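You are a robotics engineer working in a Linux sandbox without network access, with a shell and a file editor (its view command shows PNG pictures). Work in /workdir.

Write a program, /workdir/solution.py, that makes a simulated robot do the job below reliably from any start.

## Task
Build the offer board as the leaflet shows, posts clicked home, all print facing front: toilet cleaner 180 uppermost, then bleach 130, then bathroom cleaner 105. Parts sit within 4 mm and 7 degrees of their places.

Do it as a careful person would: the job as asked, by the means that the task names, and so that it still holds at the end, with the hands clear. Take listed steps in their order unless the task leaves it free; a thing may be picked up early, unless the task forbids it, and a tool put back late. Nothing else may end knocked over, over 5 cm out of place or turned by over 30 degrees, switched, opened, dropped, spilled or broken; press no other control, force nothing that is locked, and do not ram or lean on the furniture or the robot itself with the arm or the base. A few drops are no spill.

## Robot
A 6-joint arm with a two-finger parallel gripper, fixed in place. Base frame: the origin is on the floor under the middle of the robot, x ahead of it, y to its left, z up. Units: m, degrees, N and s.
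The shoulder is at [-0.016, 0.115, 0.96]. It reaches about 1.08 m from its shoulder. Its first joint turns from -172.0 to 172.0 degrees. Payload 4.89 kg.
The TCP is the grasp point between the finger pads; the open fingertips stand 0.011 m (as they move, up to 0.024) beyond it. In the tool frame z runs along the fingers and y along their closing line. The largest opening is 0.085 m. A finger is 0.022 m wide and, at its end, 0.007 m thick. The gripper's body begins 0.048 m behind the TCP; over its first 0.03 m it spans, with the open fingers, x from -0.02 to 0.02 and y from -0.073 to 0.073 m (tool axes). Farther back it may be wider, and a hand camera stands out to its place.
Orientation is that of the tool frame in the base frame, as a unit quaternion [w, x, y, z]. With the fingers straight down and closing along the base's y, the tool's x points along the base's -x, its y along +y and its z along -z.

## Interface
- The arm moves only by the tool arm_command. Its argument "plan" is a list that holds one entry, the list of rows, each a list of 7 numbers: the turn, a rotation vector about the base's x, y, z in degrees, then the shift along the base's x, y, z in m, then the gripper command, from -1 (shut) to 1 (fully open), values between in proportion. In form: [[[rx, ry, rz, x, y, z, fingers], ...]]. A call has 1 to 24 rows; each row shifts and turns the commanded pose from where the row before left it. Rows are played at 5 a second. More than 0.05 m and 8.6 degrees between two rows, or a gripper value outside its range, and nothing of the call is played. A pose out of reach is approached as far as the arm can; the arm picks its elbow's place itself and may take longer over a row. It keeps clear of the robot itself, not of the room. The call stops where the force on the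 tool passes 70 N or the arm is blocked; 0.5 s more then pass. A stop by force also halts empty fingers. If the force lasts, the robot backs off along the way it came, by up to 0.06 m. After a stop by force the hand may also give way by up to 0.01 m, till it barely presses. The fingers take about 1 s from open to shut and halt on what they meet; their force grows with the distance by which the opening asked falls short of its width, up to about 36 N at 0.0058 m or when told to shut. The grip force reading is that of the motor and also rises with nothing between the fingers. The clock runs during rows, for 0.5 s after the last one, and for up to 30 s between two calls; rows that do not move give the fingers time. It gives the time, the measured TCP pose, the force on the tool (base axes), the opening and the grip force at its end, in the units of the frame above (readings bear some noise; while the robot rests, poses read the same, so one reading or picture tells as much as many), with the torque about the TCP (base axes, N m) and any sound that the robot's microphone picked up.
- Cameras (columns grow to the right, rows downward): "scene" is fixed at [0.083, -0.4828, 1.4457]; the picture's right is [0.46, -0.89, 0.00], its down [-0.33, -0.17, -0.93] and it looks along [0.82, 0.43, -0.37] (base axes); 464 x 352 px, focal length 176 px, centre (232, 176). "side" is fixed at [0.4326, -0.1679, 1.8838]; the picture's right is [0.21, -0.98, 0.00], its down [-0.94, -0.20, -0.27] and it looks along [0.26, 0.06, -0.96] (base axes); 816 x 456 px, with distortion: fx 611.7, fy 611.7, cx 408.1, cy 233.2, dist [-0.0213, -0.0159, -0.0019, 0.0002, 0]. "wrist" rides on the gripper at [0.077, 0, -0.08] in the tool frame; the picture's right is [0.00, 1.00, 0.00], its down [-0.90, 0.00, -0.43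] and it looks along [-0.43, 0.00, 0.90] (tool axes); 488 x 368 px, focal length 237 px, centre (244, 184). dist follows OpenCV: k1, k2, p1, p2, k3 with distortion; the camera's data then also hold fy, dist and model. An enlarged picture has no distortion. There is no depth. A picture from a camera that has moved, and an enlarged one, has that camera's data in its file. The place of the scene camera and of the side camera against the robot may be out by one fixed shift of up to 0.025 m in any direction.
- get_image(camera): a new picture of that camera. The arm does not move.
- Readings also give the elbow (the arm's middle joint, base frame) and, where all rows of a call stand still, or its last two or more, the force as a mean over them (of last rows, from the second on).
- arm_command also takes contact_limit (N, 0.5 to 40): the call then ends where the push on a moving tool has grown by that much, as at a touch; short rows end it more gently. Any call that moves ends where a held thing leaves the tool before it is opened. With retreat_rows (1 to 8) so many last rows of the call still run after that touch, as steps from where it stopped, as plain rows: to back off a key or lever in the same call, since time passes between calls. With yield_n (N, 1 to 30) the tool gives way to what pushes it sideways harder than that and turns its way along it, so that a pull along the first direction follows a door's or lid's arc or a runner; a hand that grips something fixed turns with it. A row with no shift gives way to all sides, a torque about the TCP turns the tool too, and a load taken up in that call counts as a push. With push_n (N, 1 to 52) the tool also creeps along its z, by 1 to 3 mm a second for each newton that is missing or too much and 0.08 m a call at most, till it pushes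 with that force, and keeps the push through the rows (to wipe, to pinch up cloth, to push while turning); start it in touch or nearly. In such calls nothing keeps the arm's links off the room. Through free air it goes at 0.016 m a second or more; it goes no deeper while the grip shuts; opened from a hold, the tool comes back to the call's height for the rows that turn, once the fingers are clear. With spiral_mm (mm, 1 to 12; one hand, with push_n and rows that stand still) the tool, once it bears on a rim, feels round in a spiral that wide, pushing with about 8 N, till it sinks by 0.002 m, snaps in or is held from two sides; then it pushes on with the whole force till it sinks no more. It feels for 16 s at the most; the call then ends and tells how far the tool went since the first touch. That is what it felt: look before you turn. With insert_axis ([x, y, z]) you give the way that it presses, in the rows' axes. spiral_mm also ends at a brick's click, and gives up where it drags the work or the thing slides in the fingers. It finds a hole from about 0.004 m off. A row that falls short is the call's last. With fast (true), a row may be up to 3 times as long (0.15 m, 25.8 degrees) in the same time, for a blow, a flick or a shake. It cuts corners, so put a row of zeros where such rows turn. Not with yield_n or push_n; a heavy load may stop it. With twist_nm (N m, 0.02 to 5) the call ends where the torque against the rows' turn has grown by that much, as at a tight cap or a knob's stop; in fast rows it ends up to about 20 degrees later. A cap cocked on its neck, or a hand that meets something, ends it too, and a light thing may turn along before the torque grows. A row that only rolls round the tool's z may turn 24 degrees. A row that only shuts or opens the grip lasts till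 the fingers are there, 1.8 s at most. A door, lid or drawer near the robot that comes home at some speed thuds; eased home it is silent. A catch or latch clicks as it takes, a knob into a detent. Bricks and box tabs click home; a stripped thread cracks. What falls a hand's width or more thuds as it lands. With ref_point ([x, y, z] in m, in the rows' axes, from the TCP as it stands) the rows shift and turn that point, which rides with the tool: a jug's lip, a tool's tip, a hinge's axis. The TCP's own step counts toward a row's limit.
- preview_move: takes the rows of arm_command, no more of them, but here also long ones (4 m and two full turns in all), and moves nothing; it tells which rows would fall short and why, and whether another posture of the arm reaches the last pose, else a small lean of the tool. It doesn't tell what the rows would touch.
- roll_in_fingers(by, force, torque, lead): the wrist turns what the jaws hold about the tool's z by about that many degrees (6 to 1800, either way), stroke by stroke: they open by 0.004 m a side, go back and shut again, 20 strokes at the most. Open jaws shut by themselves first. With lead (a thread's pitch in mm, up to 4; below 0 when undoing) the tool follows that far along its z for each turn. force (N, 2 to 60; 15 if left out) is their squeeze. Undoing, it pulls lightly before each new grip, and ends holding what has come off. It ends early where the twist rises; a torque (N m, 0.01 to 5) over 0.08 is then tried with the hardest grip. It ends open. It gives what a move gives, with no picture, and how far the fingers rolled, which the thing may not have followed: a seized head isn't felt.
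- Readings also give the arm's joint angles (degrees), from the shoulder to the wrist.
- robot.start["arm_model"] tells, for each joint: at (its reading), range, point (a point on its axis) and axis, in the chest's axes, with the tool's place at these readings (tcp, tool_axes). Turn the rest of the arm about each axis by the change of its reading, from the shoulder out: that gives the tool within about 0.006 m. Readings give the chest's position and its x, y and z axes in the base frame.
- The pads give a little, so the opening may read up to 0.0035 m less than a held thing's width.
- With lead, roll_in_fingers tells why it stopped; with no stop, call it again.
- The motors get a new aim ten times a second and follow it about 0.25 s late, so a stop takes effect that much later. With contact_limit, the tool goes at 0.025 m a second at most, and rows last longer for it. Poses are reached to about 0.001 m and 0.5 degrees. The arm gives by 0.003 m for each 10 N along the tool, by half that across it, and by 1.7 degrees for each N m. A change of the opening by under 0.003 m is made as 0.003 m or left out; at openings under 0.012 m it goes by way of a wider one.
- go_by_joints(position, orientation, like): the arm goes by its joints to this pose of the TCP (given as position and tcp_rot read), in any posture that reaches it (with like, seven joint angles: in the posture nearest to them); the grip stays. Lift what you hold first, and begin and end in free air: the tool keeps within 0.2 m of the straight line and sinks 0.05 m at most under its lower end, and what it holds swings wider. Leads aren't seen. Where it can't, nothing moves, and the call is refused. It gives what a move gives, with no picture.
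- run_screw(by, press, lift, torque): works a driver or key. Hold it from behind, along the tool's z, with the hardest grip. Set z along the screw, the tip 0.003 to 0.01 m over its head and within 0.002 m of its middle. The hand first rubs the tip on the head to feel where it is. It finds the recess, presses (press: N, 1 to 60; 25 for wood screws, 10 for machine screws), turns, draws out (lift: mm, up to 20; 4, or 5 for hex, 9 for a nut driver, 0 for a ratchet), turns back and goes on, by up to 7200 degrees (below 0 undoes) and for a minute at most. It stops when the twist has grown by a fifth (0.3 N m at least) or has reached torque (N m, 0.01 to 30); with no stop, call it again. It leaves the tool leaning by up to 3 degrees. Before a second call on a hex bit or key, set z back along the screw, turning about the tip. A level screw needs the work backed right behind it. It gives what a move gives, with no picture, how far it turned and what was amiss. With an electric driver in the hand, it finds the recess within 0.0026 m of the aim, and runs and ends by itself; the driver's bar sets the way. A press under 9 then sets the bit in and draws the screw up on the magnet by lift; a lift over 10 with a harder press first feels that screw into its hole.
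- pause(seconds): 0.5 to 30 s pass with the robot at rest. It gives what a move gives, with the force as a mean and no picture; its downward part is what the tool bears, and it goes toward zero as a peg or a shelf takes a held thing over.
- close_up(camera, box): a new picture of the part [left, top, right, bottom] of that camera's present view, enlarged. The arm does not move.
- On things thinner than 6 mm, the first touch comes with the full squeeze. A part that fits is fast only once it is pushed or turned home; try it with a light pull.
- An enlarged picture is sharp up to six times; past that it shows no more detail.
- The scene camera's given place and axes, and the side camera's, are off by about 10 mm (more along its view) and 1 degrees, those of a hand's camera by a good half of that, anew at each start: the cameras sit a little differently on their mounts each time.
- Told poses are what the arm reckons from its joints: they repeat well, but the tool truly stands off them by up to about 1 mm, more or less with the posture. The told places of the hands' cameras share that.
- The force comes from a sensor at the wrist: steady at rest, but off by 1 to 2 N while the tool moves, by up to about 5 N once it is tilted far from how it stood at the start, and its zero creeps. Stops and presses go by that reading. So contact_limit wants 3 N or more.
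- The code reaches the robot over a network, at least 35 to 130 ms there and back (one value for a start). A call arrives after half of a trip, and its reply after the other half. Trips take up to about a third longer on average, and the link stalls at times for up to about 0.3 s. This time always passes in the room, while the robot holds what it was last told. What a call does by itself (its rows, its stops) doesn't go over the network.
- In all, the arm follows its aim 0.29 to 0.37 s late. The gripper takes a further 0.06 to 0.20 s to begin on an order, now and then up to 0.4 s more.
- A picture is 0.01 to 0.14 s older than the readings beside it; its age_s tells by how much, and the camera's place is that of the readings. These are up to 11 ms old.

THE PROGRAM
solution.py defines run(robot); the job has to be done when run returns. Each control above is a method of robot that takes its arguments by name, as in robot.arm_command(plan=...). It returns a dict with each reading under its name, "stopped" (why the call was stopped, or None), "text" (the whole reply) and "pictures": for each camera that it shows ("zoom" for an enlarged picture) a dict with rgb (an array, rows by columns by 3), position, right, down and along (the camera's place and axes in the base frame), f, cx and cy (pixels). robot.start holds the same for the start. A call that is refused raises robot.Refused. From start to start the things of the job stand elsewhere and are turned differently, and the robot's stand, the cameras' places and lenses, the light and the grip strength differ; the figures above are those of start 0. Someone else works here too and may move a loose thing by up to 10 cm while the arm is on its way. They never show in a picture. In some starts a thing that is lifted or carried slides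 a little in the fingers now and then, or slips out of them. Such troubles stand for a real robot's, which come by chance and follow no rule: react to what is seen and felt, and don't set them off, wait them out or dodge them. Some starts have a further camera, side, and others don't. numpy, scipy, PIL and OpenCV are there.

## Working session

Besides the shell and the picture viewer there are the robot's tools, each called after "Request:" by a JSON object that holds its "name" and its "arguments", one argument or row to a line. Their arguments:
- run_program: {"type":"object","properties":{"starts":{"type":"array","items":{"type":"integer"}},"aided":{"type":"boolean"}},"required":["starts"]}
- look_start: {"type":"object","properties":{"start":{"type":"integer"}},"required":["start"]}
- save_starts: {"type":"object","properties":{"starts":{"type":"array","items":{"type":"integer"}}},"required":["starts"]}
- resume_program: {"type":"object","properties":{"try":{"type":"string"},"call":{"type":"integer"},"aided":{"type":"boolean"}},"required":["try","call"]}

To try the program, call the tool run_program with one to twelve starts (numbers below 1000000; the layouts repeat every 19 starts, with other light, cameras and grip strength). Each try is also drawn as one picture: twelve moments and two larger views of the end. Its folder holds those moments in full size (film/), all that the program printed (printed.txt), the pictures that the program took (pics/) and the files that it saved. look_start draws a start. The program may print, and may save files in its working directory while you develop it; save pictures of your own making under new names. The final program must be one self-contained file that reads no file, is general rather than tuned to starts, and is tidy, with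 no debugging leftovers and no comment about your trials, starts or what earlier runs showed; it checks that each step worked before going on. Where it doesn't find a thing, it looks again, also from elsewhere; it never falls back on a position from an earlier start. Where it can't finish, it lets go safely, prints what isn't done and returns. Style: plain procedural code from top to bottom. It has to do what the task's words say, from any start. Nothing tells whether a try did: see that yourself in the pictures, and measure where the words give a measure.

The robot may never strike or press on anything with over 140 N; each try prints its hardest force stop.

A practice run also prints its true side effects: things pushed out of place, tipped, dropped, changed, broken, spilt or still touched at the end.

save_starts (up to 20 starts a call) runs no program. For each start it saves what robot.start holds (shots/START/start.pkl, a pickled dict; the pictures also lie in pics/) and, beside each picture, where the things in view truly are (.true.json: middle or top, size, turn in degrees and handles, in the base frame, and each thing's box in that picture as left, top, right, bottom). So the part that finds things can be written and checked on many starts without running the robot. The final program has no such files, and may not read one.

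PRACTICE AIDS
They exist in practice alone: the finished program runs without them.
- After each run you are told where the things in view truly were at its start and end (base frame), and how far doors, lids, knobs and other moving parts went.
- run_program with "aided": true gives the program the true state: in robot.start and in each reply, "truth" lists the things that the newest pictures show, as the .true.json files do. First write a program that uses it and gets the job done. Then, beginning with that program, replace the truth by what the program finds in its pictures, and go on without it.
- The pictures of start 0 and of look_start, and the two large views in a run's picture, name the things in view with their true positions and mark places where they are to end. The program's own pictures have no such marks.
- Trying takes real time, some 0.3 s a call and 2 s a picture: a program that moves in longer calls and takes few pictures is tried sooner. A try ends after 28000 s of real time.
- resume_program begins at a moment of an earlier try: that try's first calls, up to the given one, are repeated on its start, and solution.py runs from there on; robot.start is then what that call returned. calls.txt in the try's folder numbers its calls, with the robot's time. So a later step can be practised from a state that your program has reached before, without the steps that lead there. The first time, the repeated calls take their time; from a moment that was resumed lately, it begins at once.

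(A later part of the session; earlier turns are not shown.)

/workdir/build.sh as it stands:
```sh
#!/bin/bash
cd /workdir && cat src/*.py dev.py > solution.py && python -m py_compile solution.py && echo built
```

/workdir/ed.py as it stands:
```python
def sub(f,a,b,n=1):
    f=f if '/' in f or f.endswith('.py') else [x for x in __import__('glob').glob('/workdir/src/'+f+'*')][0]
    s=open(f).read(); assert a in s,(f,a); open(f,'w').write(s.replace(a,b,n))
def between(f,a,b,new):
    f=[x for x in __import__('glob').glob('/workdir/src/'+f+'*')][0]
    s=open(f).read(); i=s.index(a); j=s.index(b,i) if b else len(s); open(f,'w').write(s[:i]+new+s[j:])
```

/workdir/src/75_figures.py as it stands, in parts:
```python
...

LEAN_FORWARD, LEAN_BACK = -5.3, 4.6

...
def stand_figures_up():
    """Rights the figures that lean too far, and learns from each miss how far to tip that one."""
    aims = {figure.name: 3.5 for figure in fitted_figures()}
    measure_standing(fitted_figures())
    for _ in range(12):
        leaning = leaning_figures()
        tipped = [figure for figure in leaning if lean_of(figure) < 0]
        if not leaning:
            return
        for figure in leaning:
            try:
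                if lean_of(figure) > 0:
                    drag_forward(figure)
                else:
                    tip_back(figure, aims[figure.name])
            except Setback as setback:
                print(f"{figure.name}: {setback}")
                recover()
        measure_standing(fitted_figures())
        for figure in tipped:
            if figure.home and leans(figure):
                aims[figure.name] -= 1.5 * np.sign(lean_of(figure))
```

```bash
cd /workdir && cut -c1-150 runs/034_start60/log.txt | sed 's/figure \(.\) for the \(..\)[a-z ]*/F\1\2 /' | head -120
```

```text
[460] figure 0.719 F1ba [-20.   -2.2   3.6][-0.  -7.1  0.1] sure err[-0. -0. -0.] tilt 7/7
[460] figure 0.766 F0ba [-19.9 -36.4   3.5][-0.  -7.5  0. ] sure err[-0. -1. -0.] tilt 8/7
[460] figure 0.713 F5ba [-20.  -70.    3.5][-0.1 -7.  -0. ] sure err[-0. -0. -0.] tilt 7/7
[460] figure 0.781 F1bl [-20.   -2.   53.1][-0.1 -8.4  0. ] sure err[ 0. -0. -1.] tilt 8/8
[460] figure 0.776 F3bl [-19.9 -36.5  53.1][-0.  -8.5  0. ] sure err[ 0. -1. -1.] tilt 8/8
[460] figure 0.724 F0bl [-19.9 -70.4  53.1][ 0.  -8.4  0. ] sure err[ 0. -1. -1.] tilt 8/8
[460] figure 0.854 F1to [-20.   -1.9 103.1][ 0.  -8.2  0. ] sure err[ 0. -0. -1.] tilt 8/8
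[460] figure 0.857 F8to [-20.  -36.  103.1][ 0.1 -8.2 -0. ] sure err[ 0. -0. -1.] tilt 8/8
[460] figure 0.797 F0to [-20.  -69.4 103.1][ 0.1 -8.2 -0.1] sure err[ 0. -1. -1.] tilt 8/8
[467] tipped F0ba 3.5 [-0.3 -0.   0.8]
[474] tipped F3bl 3.5 [0.3 0.3 0.3]
[481] tipped F8to 3.5 [ 0.3 -0.2 -0.3]
[487] tipped F1ba 3.5 [0.  0.3 0.5]
[495] tipped F5ba 3.5 [-0.2 -0.4  0.6]
[502] tipped F1bl 3.5 [ 0.3 -0.1  0.2]
[508] tipped F0bl 3.5 [-0.2 -0.2 -0.4]
[514] tipped F1to 3.5 [ 0.2 -0.  -0.5]
[524] tipped F0to 3.5 [ 0.1  0.9 -0.1]
[546] figure 0.829 F1ba [-20.7  -2.    3.5][-0.1  3.7  0.1] sure err[-0. -0. -0.] tilt 4/3
[546] figure 0.871 F0ba [-21.  -36.3   3.6][-0.   7.3  0.1] sure err[-0. -0. -0.] tilt 7/7
[546] figure 0.776 F5ba [-20.4 -69.8   4.1][-0.  -0.1  0.1] sure err[-0.  0.  1.] tilt 0/0
[546] figure 0.715 F1bl [-21.   -1.8  53.5][0.  5.3 0.1] sure err[-0. -0. -0.] tilt 5/5
[546] figure 0.715 F3bl [-21.1 -36.3  53.5][0.  6.3 0.1] sure err[ 0. -1. -0.] tilt 6/6
[546] figure 0.679 F0bl [-20.7 -70.3  53.5][0.  3.5 0.1] sure err[-0. -0. -0.] tilt 4/3
[546] figure 0.77 F1to [-21.1  -1.7 103.1][0.2 6.3 0.1] sure err[ 0.  0. -1.] tilt 6/6
[546] figure 0.68 F8to [-21.  -35.8 103.1][0.2 6.2 0.1] sure err[ 0. -0. -1.] tilt 6/6
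[546] figure 0.65 F0to [-20.8 -69.2 102.9][0.1 5.1 0.1] sure err[-0. -0. -1.] tilt 5/5
[551] dragged F0ba 1 1.23
[562] dragged F3bl 1 1.49
[573] dragged F8to 1 1.1
[584] dragged F1bl 1 4
[592] dragged F1to 1 4
[599] dragged F0to -1 4
[620] figure 0.797 F1ba [-20.9  -2.6   3.5][-0.   7.2  0.2] sure err[-0.  0. -0.] tilt 7/7
[620] figure 0.714 F0ba [-19.7 -36.6   3.6][ 0.  -7.3  0. ] sure err[-0.  0. -0.] tilt 7/7
[620] figure 0.723 F5ba [-20.3 -70.4   3.7][0.  0.1 0. ] sure err[-0. -1.  0.] tilt 0/0
[620] figure 0.77 F1bl [-19.9  -3.   53.1][ 0.  -8.4  0. ] sure err[ 0. -0.  0.] tilt 8/9
[620] figure 0.668 F3bl [-20.6 -36.6  53. ][ 0.2 -1.2  0.1] sure err[ 0.  0. -0.] tilt 1/1
[620] figure 0.695 F0bl [-19.8 -70.9  53.1][ 0.1 -8.4  0. ] sure err[ 0. -0.  0.] tilt 8/9
[620] figure 0.812 F1to [-19.7  -1.1 103. ][ 0.1 -8.6  0.1] sure err[ 0. -0.  0.] tilt 9/9
[620] figure 0.753 F8to [-19.6 -35.  103. ][ 0.1 -8.5 -0. ] sure err[ 0. -0.  0.] tilt 9/9
[620] figure 0.699 F0to [-20.8 -69.3 103. ][0.1 6.  0.1] sure err[ 0. -1. -1.] tilt 6/6
[630] dragged F1ba 1 4
[638] dragged F0to -1 4
[643] tipped F0ba 2 [-0.1  0.1  0.5]
[650] tipped F8to 2 [-0.1 -0.4 -0.7]
[657] tipped F1bl 2 [0.1 0.3 0.2]
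[667] tipped F0bl 3.5 [-0.9  0.4  0.7]
[673] tipped F1to 2 [-0.1 -0.2 -0.2]
[695] figure 0.82 F1ba [-20.3  -2.9   3.6][0.  0.2 0.1] sure err[-0. -0.  0.] tilt 0/0
[695] figure 0.72 F0ba [-19.8 -36.7   3.5][-0.  -7.3  0.1] sure err[-0.  0. -0.] tilt 7/7
[695] figure 0.785 F5ba [-20.3 -70.4   3.5][0.  0.  0.1] sure err[-0.  0.  0.] tilt 0/0
[695] figure 0.744 F1bl [-20.7  -2.9  53.1][-0.  -1.   0.1] sure err[ 0. -0. -0.] tilt 1/1
[695] figure 0.713 F3bl [-20.8 -36.6  53.1][-0.  -1.   0.1] sure err[-0.  0. -0.] tilt 1/1
[695] figure 0.766 F0bl [-21.  -70.9  53.2][0.1 6.2 0.2] sure err[ 0. -0. -0.] tilt 6/6
[695] figure 0.783 F1to [-20.1  -1.  103. ][-0.  -5.2  0.1] sure err[ 0. -0. -1.] tilt 5/5
[695] figure 0.848 F8to [-20.3 -35.  103. ][ 0.  -3.5  0.1] sure err[-0. -0. -1.] tilt 3/3
[695] figure 0.84 F0to [-19.6 -69.2 103.1][ 0.  -8.6 -0. ] sure err[ 0. -0.  0.] tilt 9/9
[706] dragged F0bl -1 4
[713] tipped F0ba 3.5 [0.1 0.1 0.1]
[723] tipped F0to 2 [-0.5 -0.6 -0.9]
[745] figure 0.845 F1ba [-20.2  -2.9   3.9][ 0.  0. -0.] sure err[-0. -0.  0.] tilt 0/0
[745] figure 0.836 F0ba [-20.6 -36.7   3.6][0.  4.  0.1] sure err[-0.  0.  0.] tilt 4/4
[745] figure 0.788 F5ba [-20.5 -70.4   3.9][ 0.   0.3 -0. ] sure err[-0.  0.  0.] tilt 0/0
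[745] figure 0.76 F1bl [-20.9  -2.3  53.4][-0.  -0.9  0.1] sure err[-0. -1. -0.] tilt 1/1
[745] figure 0.73 F3bl [-20.8 -36.   53.4][ 0.  -1.1 -0. ] sure err[-0. -0. -0.] tilt 1/1
[745] figure 0.788 F0bl [-21.  -70.1  53.5][0.1 6.2 0.1] sure err[ 0. -0. -0.] tilt 6/6
[745] figure 0.822 F1to [-19.7  -1.  103.3][-0.  -8.7  0. ] sure err[ 0. -0.  1.] tilt 9/9
[745] figure 0.833 F8to [-20.2 -35.  103.2][ 0.  -3.7  0. ] sure err[-0. -0. -0.] tilt 4/3
[745] figure 0.773 F0to [-20.3 -69.2 103.2][ 0.1 -2.7  0.1] sure err[-0. -0. -0.] tilt 3/3
[750] dragged F0bl -1 4
[755] tipped F1to 2 [-0.3 -0.2 -0.1]
[777] figure 0.807 F1ba [-20.4  -3.    3.6][-0.   0.2 -0. ] sure err[-0. -0.  0.] tilt 0/0
[777] figure 0.846 F0ba [-21.1 -36.8   3.6][-0.   7.2  0.1] sure err[-0.  0. -0.] tilt 7/7
[777] figure 0.79 F5ba [-20.5 -70.5   3.6][0.  0.1 0. ] sure err[-0.  0.  0.] tilt 0/0
[777] figure 0.738 F1bl [-21.   -1.7  53.1][-0.  -0.9  0. ] sure err[-0.  0. -0.] tilt 1/1
[777] figure 0.712 F3bl [-20.9 -35.6  53.1][ 0.  -1.1  0.1] sure err[-0.  0. -0.] tilt 1/1
[777] figure 0.74 F0bl [-19.9 -69.5  53.1][-0.  -8.5 -0. ] sure err[0. 0. 0.] tilt 8/8
[777] figure 0.766 F1to [-20.4  -0.8 102.9][ 0.  -2.4 -0.3] sure err[-0.  0. -1.] tilt 2/2
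[777] figure 0.84 F8to [-20.3 -35.  103. ][ 0.  -3.7  0.1] sure err[ 0. -0. -1.] tilt 4/4
[777] figure 0.828 F0to [-20.6 -69.4 102.9][-0.  -1.4 -0.6] sure err[-0. -1. -1.] tilt 1/1
[783] dragged F0ba 1 0.834
[789] tipped F0bl 2 [ 0.2 -0.3 -0. ]
[812] figure 0.789 F1ba [-20.4  -3.    3.7][0.  0.2 0. ] sure err[-0. -0.  0.] tilt 0/0
[812] figure 0.814 F0ba [-20.4 -37.    3.7][ 0.1 -3.9  0.1] sure err[-1. -0.  0.] tilt 4/4
[812] figure 0.77 F5ba [-20.4 -71.3   3.7][ 0.  -3.2  0. ] sure err[-0. -1.  0.] tilt 3/3
[812] figure 0.748 F1bl [-21.   -1.8  53.1][ 0. -1.  0.] sure err[-0.  0. -0.] tilt 1/1
[812] figure 0.704 F3bl [-21.  -35.6  53.1][ 0.  -1.1  0.1] sure err[-0.  0. -0.] tilt 1/1
[812] figure 0.695 F0bl [-20.7 -69.6  53.1][ 0.  -3.2 -0. ] sure err[ 0.  0. -0.] tilt 3/3
[812] figure 0.786 F1to [-20.6  -0.8 103. ][ 0.1 -1.1 -0.4] sure err[ 0. -0. -0.] tilt 1/1
[812] figure 0.832 F8to [-20.4 -35.  103. ][ 0.  -3.6  0. ] sure err[ 0. -0. -1.] tilt 4/4
[812] figure 0.807 F0to [-20.6 -69.5 103. ][-0.  -1.4 -0.5] sure err[-0. -1. -1.] tilt 1/1
[816] figure 0.534 star [ -1.3  -0.  192.3][-0.2 -1.7 -0.3] sure err[-0. -0. -1.] tilt 2/1
[817] end left post [  0.1 110.7 -14.5][-0.  0. -0.] sure
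[817] end right post [  -0.6 -111.1  -14.5][-0.  -0.   0.1] sure
[817] end bathroom cleaner panel [-1.3 -1.   0.6][-0.1 -0.1  0.1] sure err[-2. -0.  0.] tilt 0/0
[817] end F1ba [-20.4  -3.    3.7][0.  0.2 0. ] sure err[-0. -0.  0.] tilt 0/0
[817] end F0ba [-20.4 -37.    3.7][ 0.1 -3.9  0.1] sure err[-1. -0.  0.] tilt 4/4
[817] end F5ba [-20.4 -71.3   3.7][ 0.  -3.2  0. ] sure err[-0. -1.  0.] tilt 3/3
[817] end bleach panel [-0.6 -1.  50.3][-0.  -0.3  0.1] sure err[-1. -2. -0.] tilt 0/1
[817] end F1bl [-21.   -1.8  53.1][ 0. -1.  0.] sure err[-0.  0. -0.] tilt 1/1
[817] end F3bl [-21.  -35.6  53.1][ 0.  -1.1  0.1] sure err[-0.  0. -0.] tilt 1/1
[817] end F0bl [-20.7 -69.6  53.1][ 0.  -3.2 -0. ] sure err[ 0.  0. -0.] tilt 3/3
[817] end toilet cleaner panel [ -0.2   0.4 100.4][ 0.1 -0.1  0.2] sure err[-0. -1. -0.] tilt 0/1
[817] end F1to [-20.6  -0.8 103. ][ 0.1 -1.1 -0.4] sure err[ 0. -0. -0.] tilt 1/1
[817] end F8to [-20.4 -35.  103. ][ 0.  -3.6  0. ] sure err[ 0. -0. -1.] tilt 4/4
[817] end F0to [-20.6 -69.5 103. ][-0.  -1.4 -0.5] sure err[-0. -1. -1.] tilt 1/1
[817] end header [ -1.1  -0.3 150.4][-0.  -0.1  0. ] sure err[-1. -1. -1.] tilt 0/1
[817] end cap of the left post [  0.2 110.7 191. ][-0.  0. -0.] sure err[ 0. -0. -1.] tilt 0/0
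[817] end cap of the right post [  -0.7 -111.   191. ][-0.  -0.   0.1] sure err[-1. -0. -1.] tilt 0/0
[817] end star [ -1.3  -0.  192.3][-0.2 -1.7 -0.3] sure err[-0. -0. -1.] tilt 2/1
[817] {arm_command: 687.4, all: 765, close_up: 45.6, get_image: 0.9}
```

```bash
cd /workdir && python - <<'EOF'
exec(open('ed.py').read())
sub('75','LEAN_FORWARD, LEAN_BACK = -5.3, 4.6','LEAN_FORWARD, LEAN_BACK = -4.7, 4.5')
sub('75','figure.name: 3.5 for','figure.name: 2.4 for')
sub('75','-= 1.5 * np.sign','-= np.sign')
EOF
./build.sh
```

```text
built
```

Request:
{"name": "run_program", "arguments": {
  "starts": [69,70,71,72,73,74,75,79,83,84,85,87],
  "aided": true
}}

```text
start 69: the program ran to its end; ended at 1573 s after 750 calls; force stops 0; side effects: none; picture: runs/035_start69/film.png
truly, at the start (base frame, m): orange offer panel middle [0.672, 0.233, 0.774], turned -90.0 degrees; figure one tile middle [0.645, -0.295, 0.771], turned -90.0 degrees; figure zero tile middle [0.693, -0.353, 0.771], turned -90.0 degrees; figure five tile middle [0.597, -0.411, 0.771], turned -90.0 degrees; blue offer panel middle [0.753, 0.309, 0.774], turned -96.0 degrees; figure one tile middle [0.597, -0.237, 0.771], turned -90.0 degrees; figure three tile middle [0.645, -0.411, 0.771], turned -90.0 degrees; figure zero tile middle [0.693, -0.295, 0.771], turned -90.0 degrees; teal offer panel middle [0.595, 0.283, 0.774], turned 79.0 degrees; figure one tile middle [0.693, -0.411, 0.771], turned -90.0 degrees; figure eight tile middle [0.597, -0.353, 0.771], turned -90.0 degrees; figure zero tile middle [0.645, -0.237, 0.771], turned -90.0 degrees; yellow header panel middle [0.842, 0.233, 0.777], turned -90.0 degrees; post cap middle [0.865, -0.01, 0.757],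 turned -27.0 degrees; post cap middle [0.888, -0.111, 0.755], turned -180.0 degrees; red star middle [0.612, -0.052, 0.788], turned -90.0 degrees
truly, at the end (base frame, m): orange offer panel middle [0.75, -0.053, 0.796], turned -90.0 degrees; figure one tile middle [0.743, -0.053, 0.844], turned -90.0 degrees; figure zero tile middle [0.743, -0.122, 0.894], turned -90.0 degrees; figure five tile middle [0.742, -0.123, 0.794], turned -90.0 degrees; blue offer panel middle [0.749, -0.052, 0.846], turned -90.0 degrees; figure one tile middle [0.741, -0.055, 0.794], turned -90.0 degrees; figure three tile middle [0.741, -0.088, 0.844], turned -90.0 degrees; figure zero tile middle [0.741, -0.122, 0.844], turned -90.0 degrees; teal offer panel middle [0.749, -0.052, 0.896], turned -90.0 degrees; figure one tile middle [0.741, -0.054, 0.894], turned -90.0 degrees; figure eight tile middle [0.741, -0.088, 0.894], turned -90.0 degrees; figure zero tile middle [0.743, -0.089, 0.794], turned -90.0 degrees; yellow header panel middle [0.762, -0.052, 0.948], turned -90.0 degrees; post cap middle [0.762, -0.163, 0.97], turned 90.0 degrees; post cap middle [0.762, 0.059, 0.97], turned 90.0 degrees; red star middle [0.76, -0.052, 1.0], turned -90.0 degrees
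[749] The offer board is built.
{'arm_command': 1492.4, 'all': 1872, 'close_up': 80.2, 'get_image': 0.3}

start 70: the program ran to its end; ended at 1772 s after 782 calls; force stops 0; side effects: none; picture: runs/035_start70/film.png
truly, at the start (base frame, m): orange offer panel middle [0.584, 0.282, 0.774], turned 98.0 degrees; figure one tile middle [0.545, -0.295, 0.771], turned -90.0 degrees; figure zero tile middle [0.593, -0.353, 0.771], turned -90.0 degrees; figure five tile middle [0.497, -0.411, 0.771], turned -90.0 degrees; blue offer panel middle [0.65, 0.233, 0.774], turned -90.0 degrees; figure one tile middle [0.497, -0.237, 0.771], turned -90.0 degrees; figure three tile middle [0.545, -0.411, 0.771], turned -90.0 degrees; figure zero tile middle [0.593, -0.295, 0.771], turned -90.0 degrees; teal offer panel middle [0.444, 0.231, 0.765], turned -90.0 degrees; figure one tile middle [0.593, -0.411, 0.771], turned -90.0 degrees; figure eight tile middle [0.497, -0.353, 0.771], turned -90.0 degrees; figure zero tile middle [0.545, -0.237, 0.771], turned -90.0 degrees; yellow header panel middle [0.742, 0.233, 0.777], turned -90.0 degrees; post cap middle [0.472, 0.07, 0.757], turned 54.0 degrees; post cap middle [0.45, -0.158, 0.753], turned 98.0 degrees; red star middle [0.512, -0.052, 0.788], turned -90.0 degrees
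truly, at the end (base frame, m): orange offer panel middle [0.65, -0.051, 0.796], turned -90.0 degrees; figure one tile middle [0.639, -0.054, 0.844], turned -90.0 degrees; figure zero tile middle [0.64, -0.122, 0.844], turned -90.0 degrees; figure five tile middle [0.642, -0.121, 0.794], turned -90.0 degrees; blue offer panel middle [0.649, -0.052, 0.846], turned -90.0 degrees; figure one tile middle [0.644, -0.053, 0.794], turned -90.0 degrees; figure three tile middle [0.64, -0.088, 0.844], turned -90.0 degrees; figure zero tile middle [0.644, -0.086, 0.794], turned -90.0 degrees; teal offer panel middle [0.649, -0.053, 0.896], turned -90.0 degrees; figure one tile middle [0.64, -0.054, 0.893], turned -90.0 degrees; figure eight tile middle [0.64, -0.089, 0.893], turned -90.0 degrees; figure zero tile middle [0.534, -0.166, 0.751], turned -92.0 degrees; yellow header panel middle [0.742, 0.233, 0.777], turned -90.0 degrees; post cap middle [0.472, 0.07, 0.757], turned 54.0 degrees; post cap middle [0.449, -0.158, 0.752], turned 95.0 degrees; red star middle [0.512, -0.052, 0.788], turned -90.0 degrees
[159] figure 0 for the bathroom cleaner: it slipped out of the fingers
[179] figure 0 for the bathroom cleaner: it slipped out of the fingers
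[299] figure 5 for the bathroom cleaner: it does not go in
[326] figure 5 for the bathroom cleaner: it slipped out of the fingers
[341] figure 5 for the bathroom cleaner: there is no free way for the arm
[349] figure 5 for the bathroom cleaner: there is no free way for the arm
[357] figure 5 for the bathroom cleaner: there is no free way for the arm
[365] figure 5 for the bathroom cleaner: there is no free way for the arm
[373] figure 5 for the bathroom cleaner: there is no free way for the arm
[381] figure 5 for the bathroom cleaner: there is no free way for the arm
[483] figure 5 for the bathroom cleaner: it does not go in
[691] figure 0 for the toilet cleaner: there is no way to take hold of it
[699] figure 0 for the toilet cleaner: there is no way to take hold of it
[707] figure 0 for the toilet cleaner: there is no way to take hold of it
[715] figure 0 for the toilet cleaner: there is no way to take hold of it
[723] figure 0 for the toilet cleaner: there is no way to take hold of it
[731] figure 0 for the toilet cleaner: there is no way to take hold of it
[739] figure 0 for the toilet cleaner: there is no way to take hold of it
[747] figure 0 for the toilet cleaner: there is no way to take hold of it
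[755] figure 0 for the toilet cleaner: there is no way to take hold of it
[763] figure 0 for the toilet cleaner: there is no way to take hold of it
[771] figure 0 for the toilet cleaner: there is no way to take hold of it
[779] figure 0 for the toilet cleaner: there is no way to take hold of it
[781] Not done: figure 0 for the toilet cleaner is not in place, header is not in place, cap of the left post is not in place, cap of the right post is not in place, star is not in place
{'arm_command': 1545.4, 'all': 1979, 'close_up': 79.9, 'get_image': 0.4}

start 71: the program ran to its end; ended at 1992 s after 980 calls; force stops 0; side effects: none; picture: runs/035_start71/film.png
truly, at the start (base frame, m): orange offer panel middle [0.672, 0.233, 0.774], turned -90.0 degrees; figure one tile middle [0.645, -0.295, 0.771], turned -90.0 degrees; figure zero tile middle [0.693, -0.353, 0.771], turned -90.0 degrees; figure five tile middle [0.597, -0.411, 0.771], turned -90.0 degrees; blue offer panel middle [0.773, 0.315, 0.774], turned -84.0 degrees; figure one tile middle [0.597, -0.237, 0.771], turned -90.0 degrees; figure three tile middle [0.645, -0.411, 0.771], turned -90.0 degrees; figure zero tile middle [0.693, -0.295, 0.771], turned -90.0 degrees; teal offer panel middle [0.594, 0.233, 0.774], turned -90.0 degrees; figure one tile middle [0.693, -0.411, 0.771], turned -90.0 degrees; figure eight tile middle [0.597, -0.353, 0.771], turned -90.0 degrees; figure zero tile middle [0.645, -0.237, 0.771], turned -90.0 degrees; yellow header panel middle [0.842, 0.233, 0.777], turned -90.0 degrees; post cap middle [0.627, 0.089, 0.757], turned -112.0 degrees; post cap middle [0.862, -0.122, 0.757], turned -28.0 degrees; red star middle [0.612, -0.052,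 0.788], turned -90.0 degrees
truly, at the end (base frame, m): orange offer panel middle [0.75, -0.053, 0.796], turned -90.0 degrees; figure one tile middle [0.743, -0.055, 0.844], turned -90.0 degrees; figure zero tile middle [0.744, -0.121, 0.894], turned -90.0 degrees; figure five tile middle [0.743, -0.122, 0.794], turned -90.0 degrees; blue offer panel middle [0.75, -0.053, 0.846], turned -90.0 degrees; figure one tile middle [0.742, -0.055, 0.794], turned -90.0 degrees; figure three tile middle [0.743, -0.089, 0.844], turned -90.0 degrees; figure zero tile middle [0.742, -0.123, 0.844], turned -90.0 degrees; teal offer panel middle [0.75, -0.051, 0.896], turned -90.0 degrees; figure one tile middle [0.742, -0.053, 0.894], turned -90.0 degrees; figure eight tile middle [0.741, -0.087, 0.894], turned -90.0 degrees; figure zero tile middle [0.744, -0.088, 0.794], turned -90.0 degrees; yellow header panel middle [0.762, -0.051, 0.948], turned -90.0 degrees; post cap middle [0.763, -0.163, 0.97], turned -90.0 degrees; post cap middle [0.762, 0.059, 0.97], turned -90.0 degrees; red star middle [0.763, -0.052, 1.0], turned -90.0 degrees
[979] The offer board is built.
{'arm_command': 1861.2, 'all': 2279, 'close_up': 108.9, 'get_image': 0.4}

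start 72: the program ran to its end; ended at 1939 s after 1009 calls; force stops 0; side effects: none; picture: runs/035_start72/film.png
truly, at the start (base frame, m): orange offer panel middle [0.584, 0.214, 0.774], turned -85.0 degrees; figure one tile middle [0.545, -0.345, 0.771], turned -90.0 degrees; figure zero tile middle [0.593, -0.403, 0.771], turned -90.0 degrees; figure five tile middle [0.497, -0.461, 0.771], turned -90.0 degrees; blue offer panel middle [0.65, 0.183, 0.774], turned -90.0 degrees; figure one tile middle [0.497, -0.287, 0.771], turned -90.0 degrees; figure three tile middle [0.545, -0.461, 0.771], turned -90.0 degrees; figure zero tile middle [0.593, -0.345, 0.771], turned -90.0 degrees; teal offer panel middle [0.437, 0.237, 0.765], turned -91.0 degrees; figure one tile middle [0.593, -0.461, 0.771], turned -90.0 degrees; figure eight tile middle [0.497, -0.403, 0.771], turned -90.0 degrees; figure zero tile middle [0.545, -0.287, 0.771], turned -90.0 degrees; yellow header panel middle [0.71, 0.184, 0.759], turned 89.0 degrees; post cap middle [0.537, 0.004, 0.757], turned -14.0 degrees; post cap middle [0.471, -0.165, 0.757], turned -59.0 degrees; red star middle [0.512, -0.102, 0.788], turned -90.0 degrees
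truly, at the end (base frame, m): orange offer panel middle [0.65, -0.1, 0.796], turned -90.0 degrees; figure one tile middle [0.641, -0.104, 0.844], turned -90.0 degrees; figure zero tile middle [0.641, -0.172, 0.894], turned -90.0 degrees; figure five tile middle [0.642, -0.171, 0.794], turned -90.0 degrees; blue offer panel middle [0.649, -0.102, 0.846], turned -90.0 degrees; figure one tile middle [0.642, -0.103, 0.794], turned -90.0 degrees; figure three tile middle [0.641, -0.138, 0.844], turned -90.0 degrees; figure zero tile middle [0.641, -0.172, 0.844], turned -90.0 degrees; teal offer panel middle [0.649, -0.102, 0.896], turned -90.0 degrees; figure one tile middle [0.641, -0.104, 0.894], turned -90.0 degrees; figure eight tile middle [0.643, -0.138, 0.894], turned -90.0 degrees; figure zero tile middle [0.643, -0.136, 0.794], turned -90.0 degrees; yellow header panel middle [0.662, -0.102, 0.948], turned -90.0 degrees; post cap middle [0.662, 0.01, 0.97], turned 90.0 degrees; post cap middle [0.662, -0.212, 0.97], turned 90.0 degrees; red star middle [0.66, -0.102, 1.0], turned -90.0 degrees
[211] figure 1 for the bathroom cleaner: it does not go in
[248] figure 1 for the bathroom cleaner: it slipped out of the fingers
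[1008] The offer board is built.
{'arm_command': 1915.9, 'all': 2347, 'close_up': 99.5, 'get_image': 0.3}

start 73: the program ran to its end; ended at 2303 s after 1233 calls; force stops 0; side effects: none; picture: runs/035_start73/film.png
truly, at the start (base frame, m): orange offer panel middle [0.717, 0.347, 0.774], turned 76.0 degrees; figure one tile middle [0.695, -0.195, 0.771], turned -90.0 degrees; figure zero tile middle [0.743, -0.253, 0.771], turned -90.0 degrees; figure five tile middle [0.647, -0.311, 0.771], turned -90.0 degrees; blue offer panel middle [0.85, 0.358, 0.774], turned 93.0 degrees; figure one tile middle [0.647, -0.137, 0.771], turned -90.0 degrees; figure three tile middle [0.695, -0.311, 0.771], turned -90.0 degrees; figure zero tile middle [0.743, -0.195, 0.771], turned -90.0 degrees; teal offer panel middle [0.644, 0.333, 0.774], turned -90.0 degrees; figure one tile middle [0.743, -0.311, 0.771], turned -90.0 degrees; figure eight tile middle [0.647, -0.253, 0.771], turned -90.0 degrees; figure zero tile middle [0.695, -0.137, 0.771], turned -90.0 degrees; yellow header panel middle [0.892, 0.333, 0.777], turned -90.0 degrees; post cap middle [0.599, 0.039, 0.753], turned 105.0 degrees; post cap middle [0.813, -0.197, 0.757], turned -136.0 degrees; red star middle [0.662, 0.048, 0.788], turned -90.0 degrees
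truly, at the end (base frame, m): orange offer panel middle [0.8, 0.048, 0.796], turned -90.0 degrees; figure one tile middle [0.791, 0.045, 0.844], turned -90.0 degrees; figure zero tile middle [0.793, -0.021, 0.894], turned -90.0 degrees; figure five tile middle [0.792, -0.021, 0.794], turned -90.0 degrees; blue offer panel middle [0.799, 0.047, 0.846], turned -90.0 degrees; figure one tile middle [0.792, 0.047, 0.794], turned -90.0 degrees; figure three tile middle [0.791, 0.012, 0.844], turned -90.0 degrees; figure zero tile middle [0.791, -0.023, 0.844], turned -90.0 degrees; teal offer panel middle [0.799, 0.049, 0.896], turned -90.0 degrees; figure one tile middle [0.793, 0.047, 0.894], turned -90.0 degrees; figure eight tile middle [0.791, 0.013, 0.894], turned -90.0 degrees; figure zero tile middle [0.792, 0.012, 0.794], turned -90.0 degrees; yellow header panel middle [0.812, 0.049, 0.948], turned -90.0 degrees; post cap middle [0.812, -0.063, 0.97], turned 90.0 degrees; post cap middle [0.812, 0.159, 0.97], turned -90.0 degrees; red star middle [0.811, 0.049, 1.0], turned -90.0 degrees
[394] header: it slipped out of the fingers
[1232] The offer board is built.
{'arm_command': 2075.1, 'all': 2558, 'close_up': 157.1, 'get_image': 0.4}

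start 74: the program ran to its end; ended at 2110 s after 1078 calls; force stops 0; side effects: none; picture: runs/035_start74/film.png
truly, at the start (base frame, m): orange offer panel middle [0.572, 0.133, 0.774], turned -90.0 degrees; figure one tile middle [0.545, -0.395, 0.771], turned -90.0 degrees; figure zero tile middle [0.593, -0.453, 0.771], turned -90.0 degrees; figure five tile middle [0.497, -0.511, 0.771], turned -90.0 degrees; blue offer panel middle [0.65, 0.133, 0.774], turned -90.0 degrees; figure one tile middle [0.497, -0.337, 0.771], turned -90.0 degrees; figure three tile middle [0.545, -0.511, 0.771], turned -90.0 degrees; figure zero tile middle [0.593, -0.395, 0.771], turned -90.0 degrees; teal offer panel middle [0.468, 0.228, 0.774], turned 90.0 degrees; figure one tile middle [0.593, -0.511, 0.771], turned -90.0 degrees; figure eight tile middle [0.497, -0.453, 0.771], turned -90.0 degrees; figure zero tile middle [0.545, -0.337, 0.771], turned -90.0 degrees; yellow header panel middle [0.742, 0.133, 0.777], turned -90.0 degrees; post cap middle [0.478, 0.0, 0.757], turned 109.0 degrees; post cap middle [0.562, -0.251, 0.757], turned -114.0 degrees; red star middle [0.512, -0.152, 0.788], turned -90.0 degrees
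truly, at the end (base frame, m): orange offer panel middle [0.65, -0.151, 0.796], turned -90.0 degrees; figure one tile middle [0.643, -0.155, 0.844], turned -90.0 degrees; figure zero tile middle [0.643, -0.221, 0.894], turned -90.0 degrees; figure five tile middle [0.643, -0.221, 0.794], turned -90.0 degrees; blue offer panel middle [0.649, -0.153, 0.846], turned -90.0 degrees; figure one tile middle [0.643, -0.153, 0.794], turned -90.0 degrees; figure three tile middle [0.641, -0.189, 0.844], turned -90.0 degrees; figure zero tile middle [0.641, -0.223, 0.844], turned -90.0 degrees; teal offer panel middle [0.649, -0.151, 0.896], turned -90.0 degrees; figure one tile middle [0.643, -0.153, 0.894], turned -90.0 degrees; figure eight tile middle [0.641, -0.187, 0.894], turned -90.0 degrees; figure zero tile middle [0.643, -0.187, 0.794], turned -90.0 degrees; yellow header panel middle [0.662, -0.151, 0.948], turned -90.0 degrees; post cap middle [0.662, -0.041, 0.97], turned 90.0 degrees; post cap middle [0.662, -0.263, 0.97], turned -89.0 degrees; red star middle [0.66, -0.151, 1.0], turned -90.0 degrees
[211] bleach panel: it is no longer where it was
[375] figure 8 for the toilet cleaner: it slipped out of the fingers
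[419] figure 8 for the toilet cleaner: it slipped out of the fingers
[471] header: it slipped out of the fingers
[1077] The offer board is built.
{'arm_command': 1900.1, 'all': 2373, 'close_up': 139.1, 'get_image': 0.4}

start 75: the program ran to its end; ended at 1848 s after 932 calls; force stops 0; side effects: none; picture: runs/035_start75/film.png
truly, at the start (base frame, m): orange offer panel middle [0.722, 0.183, 0.774], turned -90.0 degrees; figure one tile middle [0.695, -0.345, 0.771], turned -90.0 degrees; figure zero tile middle [0.743, -0.403, 0.771], turned -90.0 degrees; figure five tile middle [0.647, -0.461, 0.771], turned -90.0 degrees; blue offer panel middle [0.8, 0.183, 0.774], turned -90.0 degrees; figure one tile middle [0.647, -0.287, 0.771], turned -90.0 degrees; figure three tile middle [0.695, -0.461, 0.771], turned -90.0 degrees; figure zero tile middle [0.743, -0.345, 0.771], turned -90.0 degrees; teal offer panel middle [0.627, 0.265, 0.774], turned 102.0 degrees; figure one tile middle [0.743, -0.461, 0.771], turned -90.0 degrees; figure eight tile middle [0.647, -0.403, 0.771], turned -90.0 degrees; figure zero tile middle [0.695, -0.287, 0.771], turned -90.0 degrees; yellow header panel middle [0.892, 0.183, 0.777], turned -90.0 degrees; post cap middle [0.621, -0.095, 0.757], turned 39.0 degrees; post cap middle [0.895, -0.191, 0.757], turned -149.0 degrees; red star middle [0.662, -0.102, 0.788], turned -90.0 degrees
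truly, at the end (base frame, m): orange offer panel middle [0.8, -0.102, 0.796], turned -90.0 degrees; figure one tile middle [0.791, -0.104, 0.844], turned -90.0 degrees; figure zero tile middle [0.792, -0.172, 0.894], turned -90.0 degrees; figure five tile middle [0.792, -0.172, 0.794], turned -90.0 degrees; blue offer panel middle [0.8, -0.102, 0.846], turned -90.0 degrees; figure one tile middle [0.792, -0.103, 0.794], turned -90.0 degrees; figure three tile middle [0.791, -0.138, 0.844], turned -90.0 degrees; figure zero tile middle [0.792, -0.172, 0.844], turned -90.0 degrees; teal offer panel middle [0.8, -0.102, 0.896], turned -90.0 degrees; figure one tile middle [0.793, -0.104, 0.894], turned -90.0 degrees; figure eight tile middle [0.793, -0.138, 0.894], turned -90.0 degrees; figure zero tile middle [0.792, -0.138, 0.794], turned -90.0 degrees; yellow header panel middle [0.812, -0.101, 0.948], turned -90.0 degrees; post cap middle [0.813, -0.213, 0.97], turned -89.0 degrees; post cap middle [0.812, 0.009, 0.97], turned -90.0 degrees; red star middle [0.811, -0.101, 1.0], turned -89.0 degrees
[237] figure 1 for the bleach: it slipped out of the fingers
[372] figure 1 for the bleach: it does not go in
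[931] The offer board is built.
{'arm_command': 1785.4, 'all': 2206, 'close_up': 95.9, 'get_image': 0.4}

start 79: the program ran to its end; ended at 2359 s after 1232 calls; force stops 0; side effects: none; picture: runs/035_start79/film.png
truly, at the start (base frame, m): orange offer panel middle [0.528, 0.329, 0.774], turned 77.0 degrees; figure one tile middle [0.495, -0.245, 0.771], turned -90.0 degrees; figure zero tile middle [0.543, -0.303, 0.771], turned -90.0 degrees; figure five tile middle [0.447, -0.361, 0.771], turned -90.0 degrees; blue offer panel middle [0.611, 0.312, 0.774], turned -84.0 degrees; figure one tile middle [0.447, -0.187, 0.771], turned -90.0 degrees; figure three tile middle [0.495, -0.361, 0.771], turned -90.0 degrees; figure zero tile middle [0.543, -0.245, 0.771], turned -90.0 degrees; teal offer panel middle [0.444, 0.283, 0.774], turned -90.0 degrees; figure one tile middle [0.543, -0.361, 0.771], turned -90.0 degrees; figure eight tile middle [0.447, -0.303, 0.771], turned -90.0 degrees; figure zero tile middle [0.495, -0.187, 0.771], turned -90.0 degrees; yellow header panel middle [0.692, 0.283, 0.777], turned -90.0 degrees; post cap middle [0.403, 0.042, 0.754], turned 141.0 degrees; post cap middle [0.691, -0.113, 0.757], turned 53.0 degrees; red star middle [0.462, -0.002, 0.788], turned -90.0 degrees
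truly, at the end (base frame, m): orange offer panel middle [0.6, -0.002, 0.796], turned -90.0 degrees; figure one tile middle [0.591, -0.003, 0.844], turned -90.0 degrees; figure zero tile middle [0.591, -0.073, 0.894], turned -90.0 degrees; figure five tile middle [0.592, -0.072, 0.794], turned -90.0 degrees; blue offer panel middle [0.599, -0.001, 0.846], turned -90.0 degrees; figure one tile middle [0.592, -0.003, 0.794], turned -90.0 degrees; figure three tile middle [0.591, -0.037, 0.844], turned -90.0 degrees; figure zero tile middle [0.591, -0.071, 0.844], turned -90.0 degrees; teal offer panel middle [0.599, -0.003, 0.896], turned -90.0 degrees; figure one tile middle [0.591, -0.005, 0.894], turned -90.0 degrees; figure eight tile middle [0.591, -0.039, 0.894], turned -90.0 degrees; figure zero tile middle [0.592, -0.037, 0.794], turned -90.0 degrees; yellow header panel middle [0.612, -0.003, 0.948], turned -90.0 degrees; post cap middle [0.612, -0.113, 0.97], turned -90.0 degrees; post cap middle [0.612, 0.109, 0.97], turned -90.0 degrees; red star middle [0.611, -0.003, 1.0], turned -90.0 degrees
[1231] The offer board is built.
{'arm_command': 2104.3, 'all': 2610, 'close_up': 160.8, 'get_image': 0.4}

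start 83: the program ran to its end; ended at 1560 s after 733 calls; force stops 0; side effects: none; picture: runs/035_start83/film.png
truly, at the start (base frame, m): orange offer panel middle [0.522, 0.333, 0.774], turned -90.0 degrees; figure one tile middle [0.495, -0.195, 0.771], turned -90.0 degrees; figure zero tile middle [0.543, -0.253, 0.771], turned -90.0 degrees; figure five tile middle [0.447, -0.311, 0.771], turned -90.0 degrees; blue offer panel middle [0.625, 0.35, 0.774], turned -108.0 degrees; figure one tile middle [0.447, -0.137, 0.771], turned -90.0 degrees; figure three tile middle [0.495, -0.311, 0.771], turned -90.0 degrees; figure zero tile middle [0.543, -0.195, 0.771], turned -90.0 degrees; teal offer panel middle [0.434, 0.368, 0.774], turned 81.0 degrees; figure one tile middle [0.543, -0.311, 0.771], turned -90.0 degrees; figure eight tile middle [0.447, -0.253, 0.771], turned -90.0 degrees; figure zero tile middle [0.495, -0.137, 0.771], turned -90.0 degrees; yellow header panel middle [0.692, 0.333, 0.777], turned -90.0 degrees; post cap middle [0.423, 0.208, 0.757], turned 117.0 degrees; post cap middle [0.392, -0.075, 0.752], turned -87.0 degrees; red star middle [0.462, 0.048, 0.788], turned -90.0 degrees
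truly, at the end (base frame, m): orange offer panel middle [0.6, 0.049, 0.796], turned -90.0 degrees; figure one tile middle [0.59, 0.045, 0.844], turned -90.0 degrees; figure zero tile middle [0.593, -0.023, 0.894], turned -90.0 degrees; figure five tile middle [0.592, -0.022, 0.794], turned -90.0 degrees; blue offer panel middle [0.599, 0.047, 0.846], turned -90.0 degrees; figure one tile middle [0.592, 0.047, 0.794], turned -90.0 degrees; figure three tile middle [0.592, 0.011, 0.844], turned -90.0 degrees; figure zero tile middle [0.592, -0.023, 0.844], turned -90.0 degrees; teal offer panel middle [0.599, 0.047, 0.896], turned -90.0 degrees; figure one tile middle [0.591, 0.045, 0.894], turned -90.0 degrees; figure eight tile middle [0.593, 0.011, 0.894], turned -90.0 degrees; figure zero tile middle [0.591, 0.013, 0.794], turned -90.0 degrees; yellow header panel middle [0.612, 0.048, 0.948], turned -90.0 degrees; post cap middle [0.612, -0.063, 0.97], turned -90.0 degrees; post cap middle [0.612, 0.159, 0.97], turned 90.0 degrees; red star middle [0.61, 0.048, 1.0], turned -90.0 degrees
[480] cap of the left post: it does not go in
[732] The offer board is built.
{'arm_command': 1550.2, 'all': 1928, 'close_up': 70.9, 'get_image': 0.3}

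start 84: the program ran to its end; ended at 1272 s after 568 calls; force stops 0; side effects: none; picture: runs/035_start84/film.png
truly, at the start (base frame, m): orange offer panel middle [0.501, 0.149, 0.774], turned 95.0 degrees; figure one tile middle [0.495, -0.345, 0.771], turned -90.0 degrees; figure zero tile middle [0.543, -0.403, 0.771], turned -90.0 degrees; figure five tile middle [0.447, -0.461, 0.771], turned -90.0 degrees; blue offer panel middle [0.607, 0.156, 0.774], turned 114.0 degrees; figure one tile middle [0.447, -0.287, 0.771], turned -90.0 degrees; figure three tile middle [0.495, -0.461, 0.771], turned -90.0 degrees; figure zero tile middle [0.543, -0.345, 0.771], turned -90.0 degrees; teal offer panel middle [0.431, 0.14, 0.774], turned -89.0 degrees; figure one tile middle [0.543, -0.461, 0.771], turned -90.0 degrees; figure eight tile middle [0.447, -0.403, 0.771], turned -90.0 degrees; figure zero tile middle [0.495, -0.287, 0.771], turned -90.0 degrees; yellow header panel middle [0.692, 0.183, 0.777], turned -90.0 degrees; post cap middle [0.423, -0.03, 0.757], turned 75.0 degrees; post cap middle [0.505, -0.231, 0.757], turned -41.0 degrees; red star middle [0.462, -0.102, 0.788], turned -90.0 degrees
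truly, at the end (base frame, m): orange offer panel middle [0.6, -0.102, 0.796], turned -90.0 degrees; figure one tile middle [0.593, -0.105, 0.844], turned -90.0 degrees; figure zero tile middle [0.593, -0.173, 0.894], turned -90.0 degrees; figure five tile middle [0.592, -0.173, 0.794], turned -90.0 degrees; blue offer panel middle [0.599, -0.103, 0.846], turned -90.0 degrees; figure one tile middle [0.592, -0.104, 0.794], turned -90.0 degrees; figure three tile middle [0.591, -0.139, 0.844], turned -90.0 degrees; figure zero tile middle [0.591, -0.173, 0.844], turned -90.0 degrees; teal offer panel middle [0.599, -0.103, 0.896], turned -90.0 degrees; figure one tile middle [0.591, -0.105, 0.894], turned -90.0 degrees; figure eight tile middle [0.591, -0.139, 0.894], turned -90.0 degrees; figure zero tile middle [0.592, -0.138, 0.794], turned -89.0 degrees; yellow header panel middle [0.612, -0.102, 0.948], turned -90.0 degrees; post cap middle [0.612, -0.213, 0.97], turned 90.0 degrees; post cap middle [0.612, 0.009, 0.97], turned -90.0 degrees; red star middle [0.611, -0.102, 1.0], turned -90.0 degrees
[567] The offer board is built.
{'arm_command': 1235.8, 'all': 1586, 'close_up': 65.4, 'get_image': 0.3}

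start 85: the program ran to its end; ended at 1122 s after 464 calls; force stops 0; side effects: none; picture: runs/035_start85/film.png
truly, at the start (base frame, m): orange offer panel middle [0.667, 0.155, 0.774], turned 95.0 degrees; figure one tile middle [0.645, -0.395, 0.771], turned -90.0 degrees; figure zero tile middle [0.693, -0.453, 0.771], turned -90.0 degrees; figure five tile middle [0.597, -0.511, 0.771], turned -90.0 degrees; blue offer panel middle [0.761, 0.191, 0.774], turned 97.0 degrees; figure one tile middle [0.597, -0.337, 0.771], turned -90.0 degrees; figure three tile middle [0.645, -0.511, 0.771], turned -90.0 degrees; figure zero tile middle [0.693, -0.395, 0.771], turned -90.0 degrees; teal offer panel middle [0.551, 0.095, 0.772], turned -78.0 degrees; figure one tile middle [0.693, -0.511, 0.771], turned -90.0 degrees; figure eight tile middle [0.597, -0.453, 0.771], turned -90.0 degrees; figure zero tile middle [0.645, -0.337, 0.771], turned -90.0 degrees; yellow header panel middle [0.842, 0.133, 0.777], turned -90.0 degrees; post cap middle [0.867, -0.119, 0.757], turned -119.0 degrees; post cap middle [0.657, -0.251, 0.757], turned 178.0 degrees; red star middle [0.612, -0.152, 0.788], turned -90.0 degrees
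truly, at the end (base frame, m): orange offer panel middle [0.75, -0.153, 0.796], turned -90.0 degrees; figure one tile middle [0.74, -0.155, 0.843], turned -90.0 degrees; figure zero tile middle [0.742, -0.223, 0.894], turned -89.0 degrees; figure five tile middle [0.741, -0.223, 0.794], turned -90.0 degrees; blue offer panel middle [0.75, -0.153, 0.846], turned -90.0 degrees; figure one tile middle [0.742, -0.155, 0.794], turned -90.0 degrees; figure three tile middle [0.74, -0.189, 0.843], turned -90.0 degrees; figure zero tile middle [0.74, -0.223, 0.843], turned -90.0 degrees; teal offer panel middle [0.75, -0.153, 0.896], turned -90.0 degrees; figure one tile middle [0.744, -0.155, 0.894], turned -90.0 degrees; figure eight tile middle [0.74, -0.189, 0.893], turned -90.0 degrees; figure zero tile middle [0.742, -0.189, 0.794], turned -89.0 degrees; yellow header panel middle [0.762, -0.153, 0.948], turned -90.0 degrees; post cap middle [0.835, -0.053, 0.757], turned -114.0 degrees; post cap middle [0.763, -0.041, 0.97], turned 90.0 degrees; red star middle [0.612, -0.152, 0.788], turned -90.0 degrees
[51] cap of the right post: it is no longer where it was
[459] cap of the right post: there is no free way for the arm
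[460] cap of the right post: there is no free way for the arm
[464] ^^^^^^^^^^
  File "solution.py", line 1183, in look_over
    pose = find(part, views, near, reach, expected_poses(part), 0.38)
  File "solution.py", line 1049, in find
    fits += [rated_fit(part, pose, views, inks, (2, 2, 2, 4, 4, 4)) for pose in guesses(part, views, inks, near, reach)]
                                                                                ~~~~~~~^^^^^^^^^^^^^^^^^^^^^^^^^^^^^^^^
  File "solution.py", line 1003, in guesses
    for spot in likely_spots(part, views, inks, near, reach):
                ~~~~~~~~~~~~^^^^^^^^^^^^^^^^^^^^^^^^^^^^^^^^
  File "solution.py", line 910, in likely_spots
    share[np.linalg.norm(points[..., :2] - near[:2], axis=2) > reach] = 0
    ~~~~~^^^^^^^^^^^^^^^^^^^^^^^^^^^^^^^^^^^^^^^^^^^^^^^^^^^^^^^^^^^^
IndexError: boolean index did not match indexed array along axis 0; size of axis is 4 but size of corresponding boolean axis is 151

{'arm_command': 1073.6, 'all': 1384, 'close_up': 45.2}

start 87: the program ran to its end; ended at 1346 s after 607 calls; force stops 0; side effects: none; picture: runs/035_start87/film.png
truly, at the start (base frame, m): orange offer panel middle [0.556, 0.362, 0.774], turned -83.0 degrees; figure one tile middle [0.545, -0.245, 0.771], turned -90.0 degrees; figure zero tile middle [0.593, -0.303, 0.771], turned -90.0 degrees; figure five tile middle [0.497, -0.361, 0.771], turned -90.0 degrees; blue offer panel middle [0.65, 0.283, 0.774], turned -90.0 degrees; figure one tile middle [0.497, -0.187, 0.771], turned -90.0 degrees; figure three tile middle [0.545, -0.361, 0.771], turned -90.0 degrees; figure zero tile middle [0.593, -0.245, 0.771], turned -90.0 degrees; teal offer panel middle [0.426, 0.23, 0.755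], turned 90.0 degrees; figure one tile middle [0.593, -0.361, 0.771], turned -90.0 degrees; figure eight tile middle [0.497, -0.303, 0.771], turned -90.0 degrees; figure zero tile middle [0.545, -0.187, 0.771], turned -90.0 degrees; yellow header panel middle [0.742, 0.283, 0.777], turned -90.0 degrees; post cap middle [0.557, 0.052, 0.757], turned -114.0 degrees; post cap middle [0.762, -0.098, 0.757], turned -159.0 degrees; red star middle [0.512, -0.002, 0.788], turned -90.0 degrees
truly, at the end (base frame, m): orange offer panel middle [0.65, -0.001, 0.796], turned -90.0 degrees; figure one tile middle [0.64, -0.003, 0.844], turned -90.0 degrees; figure zero tile middle [0.643, -0.071, 0.894], turned -90.0 degrees; figure five tile middle [0.642, -0.07, 0.794], turned -90.0 degrees; blue offer panel middle [0.649, -0.001, 0.846], turned -90.0 degrees; figure one tile middle [0.642, -0.003, 0.794], turned -90.0 degrees; figure three tile middle [0.64, -0.037, 0.844], turned -90.0 degrees; figure zero tile middle [0.64, -0.071, 0.844], turned -90.0 degrees; teal offer panel middle [0.649, -0.001, 0.896], turned -90.0 degrees; figure one tile middle [0.641, -0.003, 0.894], turned -90.0 degrees; figure eight tile middle [0.641, -0.037, 0.894], turned -90.0 degrees; figure zero tile middle [0.642, -0.036, 0.794], turned -90.0 degrees; yellow header panel middle [0.662, -0.001, 0.948], turned -90.0 degrees; post cap middle [0.662, 0.11, 0.97], turned -90.0 degrees; post cap middle [0.662, -0.112, 0.97], turned 90.0 degrees; red star middle [0.661, -0.001, 1.0], turned -90.0 degrees
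[606] The offer board is built.
{'arm_command': 1314.1, 'all': 1679, 'close_up': 71.1, 'get_image': 0.4}
```

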